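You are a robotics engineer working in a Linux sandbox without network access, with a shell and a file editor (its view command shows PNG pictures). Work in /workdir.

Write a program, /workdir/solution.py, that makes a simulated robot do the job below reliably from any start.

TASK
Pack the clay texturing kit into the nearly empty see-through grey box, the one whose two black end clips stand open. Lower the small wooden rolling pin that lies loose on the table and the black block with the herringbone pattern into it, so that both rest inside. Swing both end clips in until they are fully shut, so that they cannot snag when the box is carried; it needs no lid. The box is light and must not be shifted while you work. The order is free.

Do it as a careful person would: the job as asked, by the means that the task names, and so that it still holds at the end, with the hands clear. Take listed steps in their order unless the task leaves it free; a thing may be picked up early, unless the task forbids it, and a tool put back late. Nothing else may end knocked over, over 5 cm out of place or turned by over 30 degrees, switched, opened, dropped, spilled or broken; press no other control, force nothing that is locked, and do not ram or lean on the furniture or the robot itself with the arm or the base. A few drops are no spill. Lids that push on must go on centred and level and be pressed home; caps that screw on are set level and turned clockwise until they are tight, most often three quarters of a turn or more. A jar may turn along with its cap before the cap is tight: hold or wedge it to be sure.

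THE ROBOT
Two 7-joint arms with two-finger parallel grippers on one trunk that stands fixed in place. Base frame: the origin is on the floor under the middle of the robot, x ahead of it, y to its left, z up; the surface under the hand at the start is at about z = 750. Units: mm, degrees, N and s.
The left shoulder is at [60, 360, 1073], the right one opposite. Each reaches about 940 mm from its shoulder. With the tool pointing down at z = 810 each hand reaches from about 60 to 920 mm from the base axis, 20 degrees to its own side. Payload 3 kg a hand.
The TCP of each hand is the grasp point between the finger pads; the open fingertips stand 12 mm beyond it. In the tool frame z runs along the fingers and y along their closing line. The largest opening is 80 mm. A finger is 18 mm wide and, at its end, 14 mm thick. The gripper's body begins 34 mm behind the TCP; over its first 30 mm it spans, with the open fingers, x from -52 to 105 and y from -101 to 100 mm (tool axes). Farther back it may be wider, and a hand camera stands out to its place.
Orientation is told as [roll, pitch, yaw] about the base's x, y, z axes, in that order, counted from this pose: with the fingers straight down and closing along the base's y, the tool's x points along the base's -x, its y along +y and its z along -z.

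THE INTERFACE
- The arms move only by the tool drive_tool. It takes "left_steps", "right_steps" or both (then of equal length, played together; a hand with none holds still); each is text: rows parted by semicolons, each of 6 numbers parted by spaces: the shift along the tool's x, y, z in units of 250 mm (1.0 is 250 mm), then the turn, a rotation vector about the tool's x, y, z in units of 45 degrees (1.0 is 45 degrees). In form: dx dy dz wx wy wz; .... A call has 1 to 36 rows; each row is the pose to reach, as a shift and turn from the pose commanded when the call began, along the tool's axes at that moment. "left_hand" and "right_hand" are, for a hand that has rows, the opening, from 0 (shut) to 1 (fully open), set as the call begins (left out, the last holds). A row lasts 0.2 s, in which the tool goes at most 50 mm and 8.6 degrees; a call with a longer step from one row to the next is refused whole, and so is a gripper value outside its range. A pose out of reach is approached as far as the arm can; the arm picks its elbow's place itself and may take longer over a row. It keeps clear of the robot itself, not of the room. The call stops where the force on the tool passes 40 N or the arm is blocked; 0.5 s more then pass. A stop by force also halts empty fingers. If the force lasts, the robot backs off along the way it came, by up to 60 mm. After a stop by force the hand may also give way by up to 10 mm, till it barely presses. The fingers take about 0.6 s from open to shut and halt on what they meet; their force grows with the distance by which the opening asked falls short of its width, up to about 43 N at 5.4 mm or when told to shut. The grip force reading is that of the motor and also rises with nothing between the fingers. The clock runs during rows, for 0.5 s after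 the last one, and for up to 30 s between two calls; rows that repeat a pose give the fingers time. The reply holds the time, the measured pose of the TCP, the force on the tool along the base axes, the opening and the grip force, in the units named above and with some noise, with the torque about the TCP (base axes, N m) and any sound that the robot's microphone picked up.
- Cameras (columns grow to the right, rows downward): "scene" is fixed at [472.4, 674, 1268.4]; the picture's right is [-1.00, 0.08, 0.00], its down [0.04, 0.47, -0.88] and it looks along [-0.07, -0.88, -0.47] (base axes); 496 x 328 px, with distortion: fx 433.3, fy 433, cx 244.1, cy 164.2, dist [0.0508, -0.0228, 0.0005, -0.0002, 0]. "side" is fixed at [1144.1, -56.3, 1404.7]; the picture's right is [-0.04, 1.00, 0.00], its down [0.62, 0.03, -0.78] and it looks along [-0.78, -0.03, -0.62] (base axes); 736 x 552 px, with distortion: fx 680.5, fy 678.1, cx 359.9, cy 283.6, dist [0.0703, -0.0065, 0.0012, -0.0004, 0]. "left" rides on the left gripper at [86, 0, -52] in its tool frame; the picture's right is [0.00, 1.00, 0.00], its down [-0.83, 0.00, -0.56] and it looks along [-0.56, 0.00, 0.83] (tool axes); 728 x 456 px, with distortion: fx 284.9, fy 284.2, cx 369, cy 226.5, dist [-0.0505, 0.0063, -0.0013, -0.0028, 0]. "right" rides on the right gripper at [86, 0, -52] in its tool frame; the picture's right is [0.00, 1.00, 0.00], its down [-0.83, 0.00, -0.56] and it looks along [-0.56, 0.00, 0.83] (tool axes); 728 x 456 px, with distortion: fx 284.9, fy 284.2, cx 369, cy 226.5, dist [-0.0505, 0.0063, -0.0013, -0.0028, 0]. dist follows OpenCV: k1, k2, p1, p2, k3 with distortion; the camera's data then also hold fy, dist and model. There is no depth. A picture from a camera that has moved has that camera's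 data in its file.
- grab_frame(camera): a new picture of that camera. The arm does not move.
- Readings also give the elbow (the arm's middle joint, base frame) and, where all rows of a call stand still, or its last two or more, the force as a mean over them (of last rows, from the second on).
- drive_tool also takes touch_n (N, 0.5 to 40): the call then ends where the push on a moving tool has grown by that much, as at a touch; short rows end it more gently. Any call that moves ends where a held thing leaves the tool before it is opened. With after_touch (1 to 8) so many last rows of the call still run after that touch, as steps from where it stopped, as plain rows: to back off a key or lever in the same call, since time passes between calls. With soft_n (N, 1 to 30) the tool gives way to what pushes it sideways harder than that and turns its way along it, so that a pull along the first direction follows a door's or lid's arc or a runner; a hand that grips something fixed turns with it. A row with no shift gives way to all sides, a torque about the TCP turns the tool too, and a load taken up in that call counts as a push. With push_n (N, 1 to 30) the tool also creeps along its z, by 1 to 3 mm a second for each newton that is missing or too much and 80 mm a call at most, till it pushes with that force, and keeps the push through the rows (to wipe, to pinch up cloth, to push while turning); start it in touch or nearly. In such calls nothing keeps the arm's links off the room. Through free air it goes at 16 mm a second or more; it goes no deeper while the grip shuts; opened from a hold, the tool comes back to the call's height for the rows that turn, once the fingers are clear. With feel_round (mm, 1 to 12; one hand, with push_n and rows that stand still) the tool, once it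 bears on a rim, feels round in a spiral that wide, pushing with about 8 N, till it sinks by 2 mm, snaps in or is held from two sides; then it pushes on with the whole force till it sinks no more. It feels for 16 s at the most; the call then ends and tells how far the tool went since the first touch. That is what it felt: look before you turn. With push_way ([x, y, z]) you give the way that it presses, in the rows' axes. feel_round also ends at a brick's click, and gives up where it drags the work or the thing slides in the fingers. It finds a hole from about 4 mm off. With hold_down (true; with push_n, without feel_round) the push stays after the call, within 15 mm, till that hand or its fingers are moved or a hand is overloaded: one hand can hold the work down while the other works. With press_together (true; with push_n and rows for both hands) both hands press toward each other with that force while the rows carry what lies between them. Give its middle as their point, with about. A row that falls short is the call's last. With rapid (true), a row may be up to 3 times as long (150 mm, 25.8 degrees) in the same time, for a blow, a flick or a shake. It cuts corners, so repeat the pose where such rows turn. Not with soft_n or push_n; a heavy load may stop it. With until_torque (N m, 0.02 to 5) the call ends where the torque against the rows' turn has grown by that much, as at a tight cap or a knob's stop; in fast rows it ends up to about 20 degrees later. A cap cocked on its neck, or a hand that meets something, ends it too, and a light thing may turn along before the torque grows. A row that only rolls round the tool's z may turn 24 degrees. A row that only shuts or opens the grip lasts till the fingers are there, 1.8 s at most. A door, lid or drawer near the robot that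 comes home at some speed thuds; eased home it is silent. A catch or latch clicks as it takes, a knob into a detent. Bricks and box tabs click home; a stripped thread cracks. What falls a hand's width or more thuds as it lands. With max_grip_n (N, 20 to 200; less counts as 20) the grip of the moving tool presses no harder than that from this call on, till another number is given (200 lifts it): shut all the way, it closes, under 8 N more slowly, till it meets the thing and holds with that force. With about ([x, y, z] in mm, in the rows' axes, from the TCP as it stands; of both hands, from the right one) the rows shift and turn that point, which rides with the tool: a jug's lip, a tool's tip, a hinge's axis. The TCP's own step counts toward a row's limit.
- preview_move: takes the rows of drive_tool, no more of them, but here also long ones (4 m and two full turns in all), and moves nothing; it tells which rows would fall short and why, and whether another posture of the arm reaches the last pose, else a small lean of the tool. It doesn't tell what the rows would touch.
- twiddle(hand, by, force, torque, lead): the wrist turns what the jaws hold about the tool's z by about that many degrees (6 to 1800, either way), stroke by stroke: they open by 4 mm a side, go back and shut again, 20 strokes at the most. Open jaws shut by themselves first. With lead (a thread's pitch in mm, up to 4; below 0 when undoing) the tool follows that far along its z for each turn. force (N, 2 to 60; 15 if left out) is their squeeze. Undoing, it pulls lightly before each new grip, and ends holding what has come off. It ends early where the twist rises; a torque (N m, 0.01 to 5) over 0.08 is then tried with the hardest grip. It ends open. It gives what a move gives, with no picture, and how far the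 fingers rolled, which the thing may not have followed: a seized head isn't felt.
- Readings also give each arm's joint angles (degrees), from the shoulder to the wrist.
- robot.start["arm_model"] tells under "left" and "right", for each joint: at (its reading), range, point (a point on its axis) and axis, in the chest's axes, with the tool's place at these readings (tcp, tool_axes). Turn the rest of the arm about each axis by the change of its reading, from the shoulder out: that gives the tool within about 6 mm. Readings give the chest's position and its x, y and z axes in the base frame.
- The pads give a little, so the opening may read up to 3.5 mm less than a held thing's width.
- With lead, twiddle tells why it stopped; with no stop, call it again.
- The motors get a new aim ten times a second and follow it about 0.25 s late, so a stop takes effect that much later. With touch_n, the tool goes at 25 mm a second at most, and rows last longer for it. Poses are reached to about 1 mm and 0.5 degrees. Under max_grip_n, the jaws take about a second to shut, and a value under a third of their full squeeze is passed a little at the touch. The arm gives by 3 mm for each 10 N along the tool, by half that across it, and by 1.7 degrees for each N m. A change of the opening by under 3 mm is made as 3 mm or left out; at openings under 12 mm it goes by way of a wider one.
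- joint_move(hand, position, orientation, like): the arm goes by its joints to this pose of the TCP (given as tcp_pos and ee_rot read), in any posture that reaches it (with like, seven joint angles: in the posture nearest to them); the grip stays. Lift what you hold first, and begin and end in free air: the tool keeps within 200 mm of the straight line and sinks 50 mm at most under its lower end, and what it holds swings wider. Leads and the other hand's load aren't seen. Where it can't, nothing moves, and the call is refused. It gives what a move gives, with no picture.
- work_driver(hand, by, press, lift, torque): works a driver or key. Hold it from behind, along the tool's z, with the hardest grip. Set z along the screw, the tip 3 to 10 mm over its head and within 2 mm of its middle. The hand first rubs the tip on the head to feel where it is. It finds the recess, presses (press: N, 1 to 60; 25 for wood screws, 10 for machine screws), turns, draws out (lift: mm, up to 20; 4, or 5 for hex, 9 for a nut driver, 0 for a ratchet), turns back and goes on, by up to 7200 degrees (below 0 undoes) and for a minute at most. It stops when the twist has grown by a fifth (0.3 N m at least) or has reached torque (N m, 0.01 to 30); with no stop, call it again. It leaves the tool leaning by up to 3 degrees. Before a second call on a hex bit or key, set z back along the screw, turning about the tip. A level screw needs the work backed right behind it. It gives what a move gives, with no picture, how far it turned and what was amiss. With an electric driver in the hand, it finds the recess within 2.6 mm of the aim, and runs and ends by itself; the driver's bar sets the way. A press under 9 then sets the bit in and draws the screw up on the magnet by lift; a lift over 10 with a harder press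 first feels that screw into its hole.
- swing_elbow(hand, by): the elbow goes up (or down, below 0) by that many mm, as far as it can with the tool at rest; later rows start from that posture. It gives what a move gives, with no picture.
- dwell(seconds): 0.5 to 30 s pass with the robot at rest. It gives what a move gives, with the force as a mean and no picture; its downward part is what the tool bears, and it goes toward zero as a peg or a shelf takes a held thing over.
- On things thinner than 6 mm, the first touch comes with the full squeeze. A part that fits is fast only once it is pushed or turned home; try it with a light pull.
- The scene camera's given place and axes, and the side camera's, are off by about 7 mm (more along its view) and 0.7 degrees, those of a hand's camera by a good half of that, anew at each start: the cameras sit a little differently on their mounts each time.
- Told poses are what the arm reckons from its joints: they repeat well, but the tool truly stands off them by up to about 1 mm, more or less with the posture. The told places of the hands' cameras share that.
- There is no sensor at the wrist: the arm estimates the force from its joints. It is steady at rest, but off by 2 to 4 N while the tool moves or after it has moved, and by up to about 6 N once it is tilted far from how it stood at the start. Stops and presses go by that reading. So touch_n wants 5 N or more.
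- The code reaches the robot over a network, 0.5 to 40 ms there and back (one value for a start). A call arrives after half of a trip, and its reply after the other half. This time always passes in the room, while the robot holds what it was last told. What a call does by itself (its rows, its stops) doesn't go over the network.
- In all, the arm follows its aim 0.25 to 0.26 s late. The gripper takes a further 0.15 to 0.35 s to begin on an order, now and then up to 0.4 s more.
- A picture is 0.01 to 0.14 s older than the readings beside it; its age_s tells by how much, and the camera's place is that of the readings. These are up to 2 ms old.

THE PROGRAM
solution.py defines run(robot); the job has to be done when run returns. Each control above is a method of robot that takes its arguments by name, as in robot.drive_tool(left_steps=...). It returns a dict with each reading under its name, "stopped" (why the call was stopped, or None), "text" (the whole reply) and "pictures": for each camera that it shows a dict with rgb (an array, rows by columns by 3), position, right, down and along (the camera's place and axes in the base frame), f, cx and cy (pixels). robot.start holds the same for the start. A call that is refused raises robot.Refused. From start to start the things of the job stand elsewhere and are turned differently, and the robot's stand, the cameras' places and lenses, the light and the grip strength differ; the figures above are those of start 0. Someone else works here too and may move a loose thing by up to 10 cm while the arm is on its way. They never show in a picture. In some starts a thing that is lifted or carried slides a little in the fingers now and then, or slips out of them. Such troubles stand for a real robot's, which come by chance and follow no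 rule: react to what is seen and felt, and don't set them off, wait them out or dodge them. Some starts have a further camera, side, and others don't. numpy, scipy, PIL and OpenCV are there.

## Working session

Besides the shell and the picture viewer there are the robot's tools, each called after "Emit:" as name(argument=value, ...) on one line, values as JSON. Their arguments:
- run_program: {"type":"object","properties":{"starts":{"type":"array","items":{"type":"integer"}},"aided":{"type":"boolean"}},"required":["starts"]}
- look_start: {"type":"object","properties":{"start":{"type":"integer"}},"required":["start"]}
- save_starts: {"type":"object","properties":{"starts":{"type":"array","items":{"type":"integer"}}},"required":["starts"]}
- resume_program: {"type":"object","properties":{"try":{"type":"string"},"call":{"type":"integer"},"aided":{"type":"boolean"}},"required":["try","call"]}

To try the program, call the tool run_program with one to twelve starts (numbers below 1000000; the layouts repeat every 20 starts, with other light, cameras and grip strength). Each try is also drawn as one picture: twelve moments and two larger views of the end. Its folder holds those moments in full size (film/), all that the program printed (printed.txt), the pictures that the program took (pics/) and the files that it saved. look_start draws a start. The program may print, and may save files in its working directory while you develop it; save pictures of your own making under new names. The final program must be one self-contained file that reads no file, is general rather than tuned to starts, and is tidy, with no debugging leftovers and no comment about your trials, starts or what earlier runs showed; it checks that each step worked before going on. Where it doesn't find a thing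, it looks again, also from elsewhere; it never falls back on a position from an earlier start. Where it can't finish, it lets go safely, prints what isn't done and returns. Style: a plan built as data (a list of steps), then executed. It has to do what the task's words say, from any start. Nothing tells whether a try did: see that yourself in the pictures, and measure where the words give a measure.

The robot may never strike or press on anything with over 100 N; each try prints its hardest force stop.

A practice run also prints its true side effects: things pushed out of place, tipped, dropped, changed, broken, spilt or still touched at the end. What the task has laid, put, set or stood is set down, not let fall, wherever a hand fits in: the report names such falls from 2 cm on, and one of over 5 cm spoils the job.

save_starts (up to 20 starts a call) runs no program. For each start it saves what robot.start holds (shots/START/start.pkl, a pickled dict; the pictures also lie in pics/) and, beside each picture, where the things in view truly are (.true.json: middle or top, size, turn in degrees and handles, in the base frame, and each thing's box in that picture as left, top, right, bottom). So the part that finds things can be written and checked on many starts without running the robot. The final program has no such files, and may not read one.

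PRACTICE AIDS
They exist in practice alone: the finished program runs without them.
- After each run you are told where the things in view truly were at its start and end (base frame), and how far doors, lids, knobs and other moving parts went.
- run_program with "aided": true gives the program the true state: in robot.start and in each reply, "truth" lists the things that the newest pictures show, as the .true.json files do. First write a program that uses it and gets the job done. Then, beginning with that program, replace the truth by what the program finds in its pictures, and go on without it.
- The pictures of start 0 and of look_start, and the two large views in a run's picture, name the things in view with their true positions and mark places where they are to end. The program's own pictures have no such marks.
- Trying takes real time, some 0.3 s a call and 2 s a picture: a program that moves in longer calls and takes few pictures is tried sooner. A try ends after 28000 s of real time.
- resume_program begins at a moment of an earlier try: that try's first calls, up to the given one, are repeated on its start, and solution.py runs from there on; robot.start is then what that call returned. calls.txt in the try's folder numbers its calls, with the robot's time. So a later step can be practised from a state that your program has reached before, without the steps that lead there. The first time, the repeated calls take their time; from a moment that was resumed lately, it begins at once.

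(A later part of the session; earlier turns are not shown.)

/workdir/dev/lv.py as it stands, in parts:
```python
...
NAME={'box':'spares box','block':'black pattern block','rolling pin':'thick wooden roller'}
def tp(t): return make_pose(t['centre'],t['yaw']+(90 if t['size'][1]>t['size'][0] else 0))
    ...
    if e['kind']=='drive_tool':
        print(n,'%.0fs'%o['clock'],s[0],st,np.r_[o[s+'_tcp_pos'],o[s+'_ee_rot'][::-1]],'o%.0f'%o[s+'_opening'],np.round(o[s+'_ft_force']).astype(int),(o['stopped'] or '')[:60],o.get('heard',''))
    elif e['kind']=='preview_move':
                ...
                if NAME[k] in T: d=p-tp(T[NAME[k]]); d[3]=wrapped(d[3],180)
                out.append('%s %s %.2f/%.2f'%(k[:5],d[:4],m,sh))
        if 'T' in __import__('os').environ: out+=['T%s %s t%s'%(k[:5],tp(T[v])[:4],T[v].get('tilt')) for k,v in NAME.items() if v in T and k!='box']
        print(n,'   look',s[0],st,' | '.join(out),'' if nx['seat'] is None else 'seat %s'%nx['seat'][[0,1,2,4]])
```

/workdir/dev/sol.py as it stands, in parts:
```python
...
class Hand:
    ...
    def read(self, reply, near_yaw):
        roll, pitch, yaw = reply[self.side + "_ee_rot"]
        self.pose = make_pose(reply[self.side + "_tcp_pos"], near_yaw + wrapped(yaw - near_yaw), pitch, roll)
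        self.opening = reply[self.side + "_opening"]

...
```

Emit:
run_program(starts=[3,5,7,9,10,11,12,13], aided=true)

```text
start 3: the program ran to its end; ended at 218 s after 126 calls; force stops 0; side effects: none; picture: runs/007_start3/film.png
truly, at the start (base frame, mm): thick wooden roller middle [690.0, -175.0, 766.0], turned -90.0 degrees; spares box middle [500.0, 50.0, 791.0], turned 0.0 degrees; black pattern block middle [520.0, -250.0, 786.0], turned -90.0 degrees; spares box front clip middle [500.0, -101.0, 821.0], turned to 60.4 degrees (shut 0.0, open 120.0); spares box back clip middle [500.0, 201.0, 821.0], turned to 60.4 degrees (shut 0.0, open 120.0); kitchen scale tare button middle [668.0, 119.0, 769.0], slid to -0.0 (shut 0.0, open 2.0); kitchen scale middle [750.0, 180.0, 759.0], turned -86.0 degrees; black kidney rib middle [490.0, 118.0, 756.0]; rubber stamp middle [670.0, 430.0, 789.0], turned -90.0 degrees; wooden stirring stick middle [700.0, 60.0, 754.0], turned 0.0 degrees; order ticket middle [790.0, 430.0, 751.0], its own corners [[725.0, 472.0, 750.0], [730.0, 382.0, 750.0], [855.0, 388.0, 750.0], [850.0, 478.0, 750.0]], 100% lying open
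truly, at the end (base frame, mm): thick wooden roller middle [500.0, 60.0, 770.0], turned -1.0 degrees; spares box middle [500.0, 50.0, 791.0], turned 0.0 degrees; black pattern block middle [500.0, -5.0, 790.0], turned 180.0 degrees; spares box front clip middle [500.0, -88.0, 829.0], turned to 0.0 degrees (shut 0.0, open 120.0); spares box back clip middle [500.0, 188.0, 829.0], turned to 0.0 degrees (shut 0.0, open 120.0); rubber stamp middle [670.0, 430.0, 789.0], turned -90.0 degrees; leopard spotted pot middle [747.0, -537.0, 845.0], turned -90.0 degrees
truly, parts that move: spares box front clip turns from 0 (shut) to 120 (open) degrees: 60.4 at the start, 0 to 60.4 on the way, 0 at the end; spares box back clip turns from 0 (shut) to 120 (open) degrees: 60.4 at the start, 0 to 60.5 on the way, 0 at the end; kitchen scale tare button slides from 0 (shut) to 2 (open) mm: -0 at the start, -0 to -0 on the way, -0 at the end; lilac turntable turns from 0 (shut) to 360 (open) degrees: -0 at the start, -0 to -0 on the way, -0 at the end
trying again: the block is no longer where it was seen

start 5: the program ran to its end; ended at 207 s after 119 calls; force stops 0; side effects: none; picture: runs/007_start5/film.png
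truly, at the start (base frame, mm): thick wooden roller middle [790.0, -175.0, 766.0], turned -90.0 degrees; spares box middle [600.0, 50.0, 791.0], turned 0.0 degrees; black pattern block middle [620.0, -250.0, 786.0], turned -90.0 degrees; spares box front clip middle [600.0, -101.0, 821.0], turned to 60.4 degrees (shut 0.0, open 120.0); spares box back clip middle [600.0, 201.0, 821.0], turned to 60.4 degrees (shut 0.0, open 120.0); black kidney rib middle [590.0, 118.0, 756.0]; kitchen scale tare button middle [768.0, 119.0, 769.0], slid to -0.0 (shut 0.0, open 2.0); rubber stamp middle [770.0, 430.0, 789.0], turned -90.0 degrees; kitchen scale middle [850.0, 180.0, 759.0], turned -86.0 degrees; wooden stirring stick middle [800.0, 60.0, 754.0], turned 0.0 degrees
truly, at the end (base frame, mm): thick wooden roller middle [601.0, 59.0, 770.0], turned 0.0 degrees; spares box middle [600.0, 50.0, 791.0], turned 0.0 degrees; black pattern block middle [600.0, -5.0, 790.0], turned 180.0 degrees; spares box front clip middle [600.0, -88.0, 829.0], turned to 0.0 degrees (shut 0.0, open 120.0); spares box back clip middle [600.0, 188.0, 829.0], turned to 0.0 degrees (shut 0.0, open 120.0)
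truly, parts that move: spares box front clip turns from 0 (shut) to 120 (open) degrees: 60.4 at the start, 0 to 60.4 on the way, 0 at the end; spares box back clip turns from 0 (shut) to 120 (open) degrees: 60.4 at the start, 0 to 60.5 on the way, 0 at the end; kitchen scale tare button slides from 0 (shut) to 2 (open) mm: -0 at the start, -0 to -0 on the way, -0 at the end; lilac turntable turns from 0 (shut) to 360 (open) degrees: -0 at the start, -0 to -0 on the way, -0 at the end

start 7: the program ran to its end; ended at 206 s after 119 calls; force stops 0; side effects: none; picture: runs/007_start7/film.png
truly, at the start (base frame, mm): thick wooden roller middle [840.0, -225.0, 766.0], turned -90.0 degrees; spares box middle [650.0, 0.0, 791.0], turned 0.0 degrees; black pattern block middle [670.0, -300.0, 786.0], turned -90.0 degrees; spares box front clip middle [650.0, -151.0, 821.0], turned to 60.4 degrees (shut 0.0, open 120.0); spares box back clip middle [650.0, 151.0, 821.0], turned to 60.4 degrees (shut 0.0, open 120.0); black kidney rib middle [640.0, 68.0, 756.0]; kitchen scale tare button middle [818.0, 69.0, 769.0], slid to -0.0 (shut 0.0, open 2.0)
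truly, at the end (base frame, mm): thick wooden roller middle [650.0, 10.0, 770.0], turned 1.0 degrees; spares box middle [650.0, 0.0, 791.0], turned 0.0 degrees; black pattern block middle [650.0, -55.0, 790.0], turned -180.0 degrees; spares box front clip middle [650.0, -138.0, 829.0], turned to 0.0 degrees (shut 0.0, open 120.0); spares box back clip middle [650.0, 138.0, 829.0], turned to 0.0 degrees (shut 0.0, open 120.0)
truly, parts that move: spares box front clip turns from 0 (shut) to 120 (open) degrees: 60.4 at the start, 0 to 60.4 on the way, 0 at the end; spares box back clip turns from 0 (shut) to 120 (open) degrees: 60.4 at the start, 0 to 60.5 on the way, 0 at the end; kitchen scale tare button slides from 0 (shut) to 2 (open) mm: -0 at the start, -0 to -0 on the way, -0 at the end; lilac turntable turns from 0 (shut) to 360 (open) degrees: -0 at the start, -0 to -0 on the way, -0 at the end

start 9: the program ran to its end; ended at 212 s after 122 calls; force stops 0; side effects: none; picture: runs/007_start9/film.png
truly, at the start (base frame, mm): thick wooden roller middle [740.0, -75.0, 766.0], turned -90.0 degrees; spares box middle [550.0, 150.0, 791.0], turned 0.0 degrees; black pattern block middle [570.0, -150.0, 786.0], turned -90.0 degrees; spares box front clip middle [550.0, -1.0, 821.0], turned to 60.4 degrees (shut 0.0, open 120.0); spares box back clip middle [550.0, 301.0, 821.0], turned to 60.4 degrees (shut 0.0, open 120.0); black kidney rib middle [540.0, 218.0, 756.0]; kitchen scale tare button middle [718.0, 219.0, 769.0], slid to -0.0 (shut 0.0, open 2.0); rubber stamp middle [720.0, 530.0, 789.0], turned -90.0 degrees
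truly, at the end (base frame, mm): thick wooden roller middle [550.0, 159.0, 770.0], turned 0.0 degrees; spares box middle [550.0, 150.0, 791.0], turned 0.0 degrees; black pattern block middle [549.0, 95.0, 790.0], turned -180.0 degrees; spares box front clip middle [550.0, 12.0, 829.0], turned to 0.0 degrees (shut 0.0, open 120.0); spares box back clip middle [550.0, 288.0, 829.0], turned to 0.0 degrees (shut 0.0, open 120.0); blank tile middle [500.0, -600.0, 754.0], turned -90.0 degrees; black kidney rib middle [540.0, 218.0, 756.0]
truly, parts that move: spares box front clip turns from 0 (shut) to 120 (open) degrees: 60.4 at the start, 0 to 60.4 on the way, 0 at the end; spares box back clip turns from 0 (shut) to 120 (open) degrees: 60.4 at the start, 0 to 60.5 on the way, 0 at the end; kitchen scale tare button slides from 0 (shut) to 2 (open) mm: -0 at the start, -0 to -0 on the way, -0 at the end; lilac turntable turns from 0 (shut) to 360 (open) degrees: -0 at the start, -0 to -0 on the way, -0 at the end

start 10: the program ran to its end; ended at 202 s after 120 calls; force stops 0; side effects: none; picture: runs/007_start10/film.png
truly, at the start (base frame, mm): thick wooden roller middle [640.0, -125.0, 766.0], turned -90.0 degrees; spares box middle [450.0, 100.0, 791.0], turned 0.0 degrees; black pattern block middle [470.0, -200.0, 786.0], turned -90.0 degrees; spares box front clip middle [450.0, -51.0, 821.0], turned to 60.4 degrees (shut 0.0, open 120.0); spares box back clip middle [450.0, 251.0, 821.0], turned to 60.4 degrees (shut 0.0, open 120.0); kitchen scale tare button middle [618.0, 169.0, 769.0], slid to -0.0 (shut 0.0, open 2.0); kitchen scale middle [700.0, 230.0, 759.0], turned -86.0 degrees; wooden stirring stick middle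 [650.0, 110.0, 754.0], turned 0.0 degrees; rubber stamp middle [620.0, 480.0, 789.0], turned -90.0 degrees; black kidney rib middle [440.0, 168.0, 756.0]; black paint cup middle [800.0, -180.0, 778.0], turned -90.0 degrees; mixing cup middle [770.0, 20.0, 778.0], turned -90.0 degrees; order ticket middle [740.0, 480.0, 751.0], its own corners [[675.0, 522.0, 750.0], [680.0, 432.0, 750.0], [805.0, 438.0, 750.0], [800.0, 528.0, 750.0]], 100% lying open; blue paint cup middle [860.0, -90.0, 778.0], turned -90.0 degrees; leopard spotted pot middle [697.0, -487.0, 845.0], turned -90.0 degrees; lid middle [1020.0, -90.0, 893.0], turned -70.0 degrees
truly, at the end (base frame, mm): thick wooden roller middle [451.0, 109.0, 770.0], turned -1.0 degrees; spares box middle [450.0, 100.0, 791.0], turned 0.0 degrees; black pattern block middle [449.0, 45.0, 790.0], turned -180.0 degrees; spares box front clip middle [450.0, -38.0, 829.0], turned to 0.0 degrees (shut 0.0, open 120.0); spares box back clip middle [450.0, 238.0, 829.0], turned to 0.0 degrees (shut 0.0, open 120.0); rubber stamp middle [620.0, 480.0, 789.0], turned -90.0 degrees; leopard spotted pot middle [697.0, -487.0, 845.0], turned -90.0 degrees; black kidney rib middle [440.0, 168.0, 756.0]; blank tile middle [400.0, -650.0, 754.0], turned -90.0 degrees; lilac turntable middle [689.0, -504.0, 782.0], turned to -0.0 degrees (shut 0.0, open 360.0); banding wheel middle [689.0, -504.0, 761.0], turned -90.0 degrees; kitchen scale tare button middle [618.0, 169.0, 769.0], slid to -0.0 (shut 0.0, open 2.0)
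truly, parts that move: spares box front clip turns from 0 (shut) to 120 (open) degrees: 60.4 at the start, 0 to 60.4 on the way, 0 at the end; spares box back clip turns from 0 (shut) to 120 (open) degrees: 60.4 at the start, 0 to 60.5 on the way, 0 at the end; kitchen scale tare button slides from 0 (shut) to 2 (open) mm: -0 at the start, -0 to -0 on the way, -0 at the end; lilac turntable turns from 0 (shut) to 360 (open) degrees: -0 at the start, -0 to -0 on the way, -0 at the end

start 11: the program ran to its end; ended at 206 s after 117 calls; force stops 0; side effects: none; picture: runs/007_start11/film.png
truly, at the start (base frame, mm): thick wooden roller middle [790.0, -225.0, 766.0], turned -90.0 degrees; spares box middle [600.0, 0.0, 791.0], turned 0.0 degrees; black pattern block middle [620.0, -300.0, 786.0], turned -90.0 degrees; spares box front clip middle [600.0, -151.0, 821.0], turned to 60.4 degrees (shut 0.0, open 120.0); spares box back clip middle [600.0, 151.0, 821.0], turned to 60.4 degrees (shut 0.0, open 120.0); black kidney rib middle [590.0, 68.0, 756.0]; kitchen scale tare button middle [768.0, 69.0, 769.0], slid to -0.0 (shut 0.0, open 2.0); wooden stirring stick middle [800.0, 10.0, 754.0], turned 0.0 degrees; kitchen scale middle [850.0, 130.0, 759.0], turned -86.0 degrees; rubber stamp middle [770.0, 380.0, 789.0], turned -90.0 degrees
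truly, at the end (base frame, mm): thick wooden roller middle [600.0, 9.0, 770.0], turned 0.0 degrees; spares box middle [600.0, 0.0, 791.0], turned 0.0 degrees; black pattern block middle [600.0, -55.0, 790.0], turned -180.0 degrees; spares box front clip middle [600.0, -138.0, 829.0], turned to 0.0 degrees (shut 0.0, open 120.0); spares box back clip middle [600.0, 138.0, 829.0], turned to 0.0 degrees (shut 0.0, open 120.0)
truly, parts that move: spares box front clip turns from 0 (shut) to 120 (open) degrees: 60.4 at the start, 0 to 60.4 on the way, 0 at the end; spares box back clip turns from 0 (shut) to 120 (open) degrees: 60.4 at the start, 0 to 60.5 on the way, 0 at the end; kitchen scale tare button slides from 0 (shut) to 2 (open) mm: -0 at the start, -0 to -0 on the way, -0 at the end; lilac turntable turns from 0 (shut) to 360 (open) degrees: -0 at the start, -0 to -0 on the way, -0 at the end

start 12: the program ran to its end; ended at 261 s after 163 calls; force stops 0; side effects: none; picture: runs/007_start12/film.png
truly, at the start (base frame, mm): thick wooden roller middle [790.0, -75.0, 766.0], turned -90.0 degrees; spares box middle [600.0, 150.0, 791.0], turned 0.0 degrees; black pattern block middle [620.0, -150.0, 786.0], turned -90.0 degrees; spares box front clip middle [600.0, -1.0, 821.0], turned to 60.4 degrees (shut 0.0, open 120.0); spares box back clip middle [600.0, 301.0, 821.0], turned to 60.4 degrees (shut 0.0, open 120.0); black kidney rib middle [590.0, 218.0, 756.0]
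truly, at the end (base frame, mm): thick wooden roller middle [601.0, 160.0, 770.0], turned 1.0 degrees; spares box middle [600.0, 150.0, 791.0], turned 0.0 degrees; black pattern block middle [600.0, 95.0, 790.0], turned -180.0 degrees; spares box front clip middle [600.0, 12.0, 829.0], turned to 0.0 degrees (shut 0.0, open 120.0); spares box back clip middle [600.0, 288.0, 829.0], turned to 0.0 degrees (shut 0.0, open 120.0); blank tile middle [550.0, -600.0, 754.0], turned -90.0 degrees; black kidney rib middle [590.0, 218.0, 756.0]
truly, parts that move: spares box front clip turns from 0 (shut) to 120 (open) degrees: 60.4 at the start, 0 to 60.4 on the way, 0 at the end; spares box back clip turns from 0 (shut) to 120 (open) degrees: 60.4 at the start, 0 to 60.5 on the way, 0 at the end; kitchen scale tare button slides from 0 (shut) to 2 (open) mm: -0 at the start, -0 to -0 on the way, -0 at the end; lilac turntable turns from 0 (shut) to 360 (open) degrees: -0 at the start, -0 to -0 on the way, -0 at the end
trying again: the right hand fell short of its goal
trying again: the right hand was stopped: stopped in row 6 (right hand): the held thing left the tool; the commanded pose is now the measured one
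trying again: the right hand was stopped: stopped in row 9 (right hand): the held thing left the tool; the commanded pose is now the measured one

start 13: the program ran to its end; ended at 202 s after 120 calls; force stops 0; side effects: none; picture: runs/007_start13/film.png
truly, at the start (base frame, mm): thick wooden roller middle [690.0, -125.0, 766.0], turned -90.0 degrees; spares box middle [500.0, 100.0, 791.0], turned 0.0 degrees; black pattern block middle [520.0, -200.0, 786.0], turned -90.0 degrees; spares box front clip middle [500.0, -51.0, 821.0], turned to 60.4 degrees (shut 0.0, open 120.0); spares box back clip middle [500.0, 251.0, 821.0], turned to 60.4 degrees (shut 0.0, open 120.0); black kidney rib middle [490.0, 168.0, 756.0]; kitchen scale tare button middle [668.0, 169.0, 769.0], slid to -0.0 (shut 0.0, open 2.0); wooden stirring stick middle [700.0, 110.0, 754.0], turned 0.0 degrees; kitchen scale middle [750.0, 230.0, 759.0], turned -86.0 degrees; leopard spotted pot middle [747.0, -487.0, 845.0], turned -90.0 degrees; black paint cup middle [850.0, -180.0, 778.0], turned -90.0 degrees; rubber stamp middle [670.0, 480.0, 789.0], turned -90.0 degrees
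truly, at the end (base frame, mm): thick wooden roller middle [500.0, 110.0, 770.0], turned -1.0 degrees; spares box middle [500.0, 100.0, 791.0], turned 0.0 degrees; black pattern block middle [499.0, 45.0, 790.0], turned -180.0 degrees; spares box front clip middle [500.0, -38.0, 829.0], turned to 0.0 degrees (shut 0.0, open 120.0); spares box back clip middle [500.0, 238.0, 829.0], turned to 0.0 degrees (shut 0.0, open 120.0); rubber stamp middle [670.0, 480.0, 789.0], turned -90.0 degrees; black kidney rib middle [490.0, 168.0, 756.0]; leopard spotted pot middle [747.0, -487.0, 845.0], turned -90.0 degrees; blank tile middle [450.0, -650.0, 754.0], turned -90.0 degrees
truly, parts that move: spares box front clip turns from 0 (shut) to 120 (open) degrees: 60.4 at the start, 0 to 60.4 on the way, 0 at the end; spares box back clip turns from 0 (shut) to 120 (open) degrees: 60.4 at the start, 0 to 60.5 on the way, 0 at the end; kitchen scale tare button slides from 0 (shut) to 2 (open) mm: -0 at the start, -0 to -0 on the way, -0 at the end; lilac turntable turns from 0 (shut) to 360 (open) degrees: -0 at the start, -0 to -0 on the way, -0 at the end
```

```bash
cd /workdir/dev && python - <<'E'
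s=open('lv.py').read()
s=s.replace("out.append('%s %s %.2f/%.2f'%(k[:5],d[:4],m,sh))","out.append('%s %s %.2f/%.2f'%(k[:5],d[:4],m,sh))\n        if 'T' in __import__('os').environ: out+=['T%s %s t%s'%(k[:5],tp(T[v])[:4],T[v].get('tilt')) for k,v in NAME.items() if v in T and k!='box']")
s=s.replace("o['stopped'] or ''","(o['stopped'] or '')[:60]")
open('lv.py','w').write(s)
E
T=1 python lv.py 007_start3 44 62 | cut -c1-230; echo; T=1 python lv.py 007_start12 17 110 | cut -c1-200 | grep -v "put_in_box/move"
```

```text
44 77s r find/travel/move [ 491.4   58.9 1053.4   -0.1    9.8    0.2] o46 [0 0 0]  
45    look r find rolli [-1.5 -0.6 -1.1  0. ] 1.00/1.00 | block [-0.9 -2.9 -2.7  0.6] 0.83/1.00 | box [-1.3 -0.8  0.3 -0. ] 0.92/1.00 | Tblock [ 520. -250.  786.  -90.] t0 | Trolli [500.  60. 770.  -1.] t0 
   >> done: lay the rolling pin in the box
47 81s r find/travel/move [ 512.5 -252.3 1053.6    0.2   10.2   -0.1] o46 [0 1 0]  
48    look r find rolli [-1.5 -0.4  0.   0.3] 0.99/1.00 | block [-1.1 -1.4 -2.1  0.1] 0.75/1.00 | box [-1.3 -1.6  0.3 -0. ] 0.79/0.75 | Tblock [ 520. -250.  786.  -90.] t0 | Trolli [500.  60. 770.  -1.] t0 
50 84s r pick_up/set_opening [ 512.5 -252.2 1053.6    0.2   10.2   -0.1] o80 [0 1 0]  
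51 89s r pick_up/travel/move [ 519.1 -251.7  898.4   90.1   -0.2    0. ] o80 [ 0 -1  1]  
52    look r pick_up/measure Tblock [ 461. -232.  786.  -87.] t0 | Trolli [500.  60. 770.  -1.] t0 
   >> trying again: the block is no longer where it was seen
53 90s r withdraw/rise_to/move [ 519.  -251.6  930.4   90.1   -0.2    0. ] o80 [ 0 -1  0]  
55 95s r find/travel/move [ 511.1 -250.9 1053.     0.3   10.    -0.2] o80 [0 0 1]  
56    look r find rolli [-1.2  0.  -0.   0.2] 1.00/1.00 | block [-1.3 -0.7 -3.7 -0.3] 1.00/1.00 | box [-0.9 -1.3  0.3 -0.1] 0.82/0.76 | Tblock [ 431. -222.  786.  -87.] t0 | Trolli [500.  60. 770.  -1.] t0 
58 102s r pick_up/travel/move [ 429.1 -222.2  898.3   92.1    0.    -0.1] o80 [1 0 1]  
59    look r pick_up/measure block [-0.9 -0.4 -1.7 -0.2] 0.94/1.00 | Tblock [ 431. -222.  786.  -87.] t0 | Trolli [500.  60. 770.  -1.] t0 
60 103s r pick_up/move [ 430.5 -222.2  846.1   93.1    0.    -0.1] o80 [-1  0  1]  
61    look r pick_up/measure block [-1.7 -0.7 -0.2 -0.2] 0.89/1.00 | Tblock [ 431. -222.  786.  -87.] t0 | Trolli [500.  60. 770.  -1.] t0 
62 106s r pick_up/move [ 429.1 -223.9  808.    93.1    0.    -0.1] o80 [ 1 -1  1]  

17 16s r measure_box/calibrate/travel/move [ 587.9   85.  1005.9   13.6    0.     0.2] o80 [0 0 0]  
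18    look r measure_box/calibrate Tblock [ 620. -150.  786.  -90.] t0 | Trolli [790. -75. 766. -90.] t0 
20 20s r measure_box/calibrate/travel/move [ 541.7  116.1 1006.4   98.2    0.3    0.1] o80 [ 1 -2  1]  
21    look r measure_box/calibrate Tblock [ 620. -150.  786.  -90.] t0 | Trolli [790. -75. 766. -90.] t0 
23 27s r measure_box/calibrate/travel/move [ 472.   181.2  966.7 -171.8   44.9   -0.5] o80 [-1  0 -1]  
24    look r measure_box/calibrate box [ 0.9 -1.6 -2.1 -0.1] 0.89/0.97 | Tblock [ 620. -150.  786.  -90.] t0 | Trolli [790. -75. 766. -90.] t0 
   >> done: find and measure the box
25 r find/can_travel SHORT row 5, 6, 7, 8 (row 5: the arm is stretched; short by 26.0 mm and 12.0 degrees; no clear posture reaches the last pose from here; it does with the tool turned by [21.0, -21.
27 34s r find/travel/move [ 669.   -31.7 1029.8   28.7    2.6   -0.4] o80 [ 0 -1  0]  
28 38s r find/travel/move [ 704.3  -71.  1040.1    0.1   -5.2   -0.1] o80 [0 0 0]  
29    look r find rolli [ 0.1 -2.5 -1.2  0.1] 1.00/1.00 | Tblock [ 620. -150.  786.  -90.] t0 | Trolli [790. -75. 766. -90.] t0 
31 40s r pick_up/set_opening [ 704.3  -70.9 1040.     0.1   -5.2   -0.1] o55 [0 0 0]  
32 45s r pick_up/travel/move [ 789.4 -108.2  859.1  -89.8    0.    -0.2] o55 [-1  0  0]  
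33    look r pick_up/measure rolli [ 0.  -1.3 -1.8 -0.1] 1.00/0.87 | Tblock [ 620. -150.  786.  -90.] t0 | Trolli [790. -75. 766. -90.] t0 
34 47s r pick_up/move [ 790.2 -107.5  808.8  -90.3    0.    -0.1] o55 [-1  0  0]  
35    look r pick_up/measure rolli [ 0.2 -1.4 -2.5 -0.2] 1.00/0.81 | Tblock [ 620. -150.  786.  -90.] t0 | Trolli [790. -75. 766. -90.] t0 
36 50s r pick_up/move [ 790.1 -107.6  769.   -90.3    0.    -0.1] o55 [-2 -1 -1]  
37    look r pick_up/measure rolli [ 0.1 -1.4 -2.3 -0.2] 1.00/0.67 | Tblock [ 620. -150.  786.  -90.] t0 | Trolli [790. -75. 766. -90.] t0 
38 52s r pick_up/grip [ 790.1 -107.1  769.1  -90.3    0.1   -0.1] o32 [-2 -1 -1]  
39 53s r pick_up/rise_to/move [ 789.9 -107.1  784.3  -90.3    0.    -0.1] o32 [-1  0 -2]  
40    look r pick_up Tblock [ 620. -150.  786.  -90.] t0 | Trolli [790. -75. 781. -90.] t1 seat [-30.9   0.3  -5.4  -0.2]
41 56s r pick_up/rise_to/move [ 789.6 -107.   927.9  -90.3    0.    -0.1] o32 [ 0  0 -1]  
43 60s r put_in_box/travel/move [631.4 157.1 927.6   0.   -0.2   0.1] o32 [ 0 -1 -2]  
44    look r put_in_box box [ 1.2 -2.5 -2.1 -0.2] 0.81/0.32 | Tblock [ 620. -150.  786.  -90.] t0 | Trolli [600. 157. 924.   1.] t1 seat [-31.2  -2.   -5.1   0. ]
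47    look r put_in_box Tblock [ 620. -150.  786.  -90.] t0 | Trolli [601. 159. 798.   0.] t1 seat [-31.2  -1.7  -5.2  -0.2]
49 71s r put_in_box/set_down [632.8 159.3 773.    0.1   0.2   0. ] o32 [0 1 0] stopped in row 11 (right hand): the force on the tool change 
50 72s r put_in_box/set_down/set_opening [632.8 159.3 773.    0.1   0.2   0. ] o46 [0 1 0]  
51 76s r put_in_box/set_down/rise_to/move [632.8 158.9 927.7   0.1   0.2   0. ] o46 [-1  0  0]  
52 81s r find/use/park/move [ 419.2 -399.4 1099.3    0.1    0.2    0. ] o46 [ 0  1 -2]  
54 84s l find/travel/move [ 593.4  157.7 1050.9    0.2    9.9    0.1] o80 [-2  0  0]  
55    look l find rolli [ 2.3 -2.3 -4.  -0.2] 1.00/1.00 | block [ 3.  -1.2 -4.8  1.2] 0.80/1.00 | box [ 2.3 -1.6 -4.1  0.2] 0.93/1.00 | Tblock [ 620. -150.  786.  -90.] t0 | Trolli [601. 160. 770.   1
   >> done: lay the rolling pin in the box
56 88s l find/use/park/move [ 420.3  400.1 1097.2   -0.4    0.3    0. ] o80 [-3  0  0]  
58 91s r find/travel/move [ 615.7 -151.4 1050.4   -0.4   10.    -0.1] o46 [ 1  1 -1]  
59    look r find rolli [ 1.6 -3.  -0.8 -0.4] 0.95/1.00 | block [ 0.7 -1.9 -3.9  0.1] 0.78/1.00 | box [ 1.6 -1.7 -2.1 -0.3] 0.73/0.72 | Tblock [ 620. -150.  786.  -90.] t0 | Trolli [601. 160. 770.   1
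61 94s r pick_up/set_opening [ 616.5 -151.3 1050.6   -0.5   10.    -0.1] o80 [ 1  1 -1]  
62 99s r pick_up/travel/move [ 620.5 -152.3  895.5   90.1    0.     0. ] o80 [-1  0 -1]  
63    look r pick_up/measure block [ 0.5 -0.8 -4.  -0.2] 0.95/1.00 | Tblock [ 620. -150.  786.  -90.] t0 | Trolli [601. 160. 770.   1.] t0 
64 101s r pick_up/move [ 620.4 -150.9  844.4   90.1    0.     0. ] o80 [-1  0  1]  
65    look r pick_up/measure block [ 0.6 -1.1 -2.8 -0.2] 0.92/1.00 | Tblock [ 620. -150.  786.  -90.] t0 | Trolli [601. 160. 770.   1.] t0 
66 103s r pick_up/move [ 620.3 -150.8  805.3   89.6    0.     0.1] o80 [ 0 -1 -1]  
67    look r pick_up/measure block [ 0.8 -0.7 -2.4 -0.4] 0.89/0.50 | Tblock [ 620. -150.  786.  -90.] t0 | Trolli [601. 160. 770.   1.] t0 
68 106s r pick_up/grip [ 620.2 -150.9  805.3   89.6    0.     0. ] o70 [ 0 -1 -1]  
69 107s r pick_up/rise_to/move [ 620.2 -151.   820.5   89.6    0.     0.1] o70 [-1  0 -5]  
70    look r pick_up Tblock [ 621. -152.  787.  -91.] t0 | Trolli [601. 160. 770.   1.] t0 seat [ -1.5  -1.  -36.2   0.6]
71 109s r pick_up/rise_to/move [ 620.3 -151.   909.8   89.6   -0.2   -0.1] o0 [ 0  0 -2] stopped in row 6 (right hand): the held thing left the tool; 
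   >> trying again: the right hand was stopped: stopped in row 6 (right hand): the held thing left the tool; the com
72 110s r withdraw/rise_to/move [ 619.8 -150.9  928.2   89.6   -0.2    0. ] o0 [ 0  0 -2]  
74 114s r find/travel/move [ 613.9 -152.5 1050.1    0.2   10.1    0.1] o0 [1 1 0]  
75    look r find rolli [ 1.2 -4.3  1.1 -0.4] 0.95/1.00 | block [ 1.  -2.2 -4.9 -0.5] 0.94/1.00 | box [ 1.4 -1.3 -2.1 -0.3] 0.76/0.74 | Tblock [ 608. -151.  786.  -86.] t0 | Trolli [601. 160. 770.   1
77 118s r pick_up/set_opening [ 613.8 -152.5 1050.     0.2   10.1    0.1] o80 [1 1 0]  
78 123s r pick_up/travel/move [ 610.1 -153.5  896.5   93.1    0.3   -0.1] o80 [-1 -1 -2]  
79    look r pick_up/measure block [ 0.2 -0.9 -4.2 -0.6] 0.95/1.00 | Tblock [ 608. -151.  786.  -86.] t0 | Trolli [601. 160. 770.   1.] t0 
80 125s r pick_up/move [ 607.8 -151.7  843.7   93.6   -0.2   -0.2] o80 [-1  1  1]  
81    look r pick_up/measure block [ 0.4 -1.5 -2.5 -0.6] 0.91/1.00 | Tblock [ 608. -151.  786.  -86.] t0 | Trolli [601. 160. 770.   1.] t0 
82 127s r pick_up/move [ 608.  -152.7  805.8   93.6   -0.2   -0.2] o80 [0 0 0]  
83    look r pick_up/measure block [ 0.5 -0.5 -2.4 -0.8] 0.94/0.50 | Tblock [ 608. -151.  786.  -86.] t0 | Trolli [601. 160. 770.   1.] t0 
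84 129s r pick_up/grip [ 607.6 -152.2  805.5   93.4   -0.2    0.3] o70 [ 0  0 -1]  
85 131s r pick_up/rise_to/move [ 607.9 -152.5  821.4   93.3    0.1    0.3] o70 [ 0 -1 -4]  
86    look r pick_up Tblock [ 608. -151.  802.  -87.] t0 | Trolli [601. 160. 770.   1.] t0 seat [  0.9  -1.2 -22.1   0.6]
87 133s r pick_up/rise_to/move [ 607.2 -152.6  927.4   93.3    0.1    0.3] o70 [ 0  0 -5]  
89 135s r put_in_box/travel/move [604.7 -76.8 928.5  64.7  -0.2   0.3] o60 [-1 -1 -1] stopped in row 9 (right hand): the held thing left the tool; thud
   >> trying again: the right hand was stopped: stopped in row 9 (right hand): the held thing left the tool; the com
91 139s r find/travel/move [ 598.5  -76.2 1050.4    0.3    9.9    0.2] o0 [ 1 -1 -1]  
92    look r find rolli [ 1.3 -1.5 -2.7 -0.4] 1.00/1.00 | block [ 0.4 -2.2 -4.3  0.2] 0.78/1.00 | box [ 0.8 -1.  -2.1 -0.2] 0.89/0.98 | Tblock [ 602. -101.  786. -107.] t0 | Trolli [601. 160. 770.   1
94 143s r pick_up/set_opening [ 598.5  -76.3 1050.3   -0.1    9.9    0.2] o80 [ 1 -1 -1]  
95 147s r pick_up/travel/move [ 602.4 -103.2  896.1   73.4    0.3    0.1] o80 [ 0  0 -1]  
96    look r pick_up/measure block [ 0.3 -1.2 -3.7  0.1] 0.92/1.00 | Tblock [ 602. -101.  786. -107.] t0 | Trolli [601. 160. 770.   1.] t0 
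97 149s r pick_up/move [ 602.  -102.6  844.    73.1    0.1    0. ] o80 [0 0 0]  
98    look r pick_up/measure block [ 0.6 -1.7 -2.5  0.2] 0.93/1.00 | Tblock [ 602. -101.  786. -107.] t0 | Trolli [601. 160. 770.   1.] t0 
99 152s r pick_up/move [ 602.4 -102.8  805.9   73.     0.1    0. ] o80 [0 0 0]  
100    look r pick_up/measure block [ 0.1 -1.3 -2.4  0.6] 0.98/0.50 | Tblock [ 602. -101.  786. -107.] t0 | Trolli [601. 160. 770.   1.] t0 
101 154s r pick_up/grip [ 602.4 -102.8  805.9   73.     0.1    0. ] o70 [ 0  0 -1]  
102 155s r pick_up/rise_to/move [ 602.9 -102.6  820.3   73.     0.1    0.1] o70 [ 0 -1 -5]  
103    look r pick_up Tblock [ 603. -102.  800. -107.] t0 | Trolli [601. 160. 770.   1.] t0 seat [  0.7  -1.3 -22.6   0.5]
104 157s r pick_up/rise_to/move [ 601.8 -103.2  929.1   73.     0.1    0. ] o70 [-1 -1 -4]  
106 161s r put_in_box/travel/move [599.   94.8 927.5   0.3  -0.8   0.1] o70 [-1 -1 -4]  
107    look r put_in_box box [ 0.8 -2.  -2.1 -0.1] 1.00/0.41 | Tblock [ 601.   95.  908. -179.] t1 | Trolli [601. 160. 770.   1.] t0 seat [  2.6  -1.9 -22.5   0.5]
110    look r put_in_box Tblock [ 599.   95.  818. -180.] t0 | Trolli [601. 160. 770.   1.] t0 seat [  2.2  -1.7 -22.6   0.1]
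```

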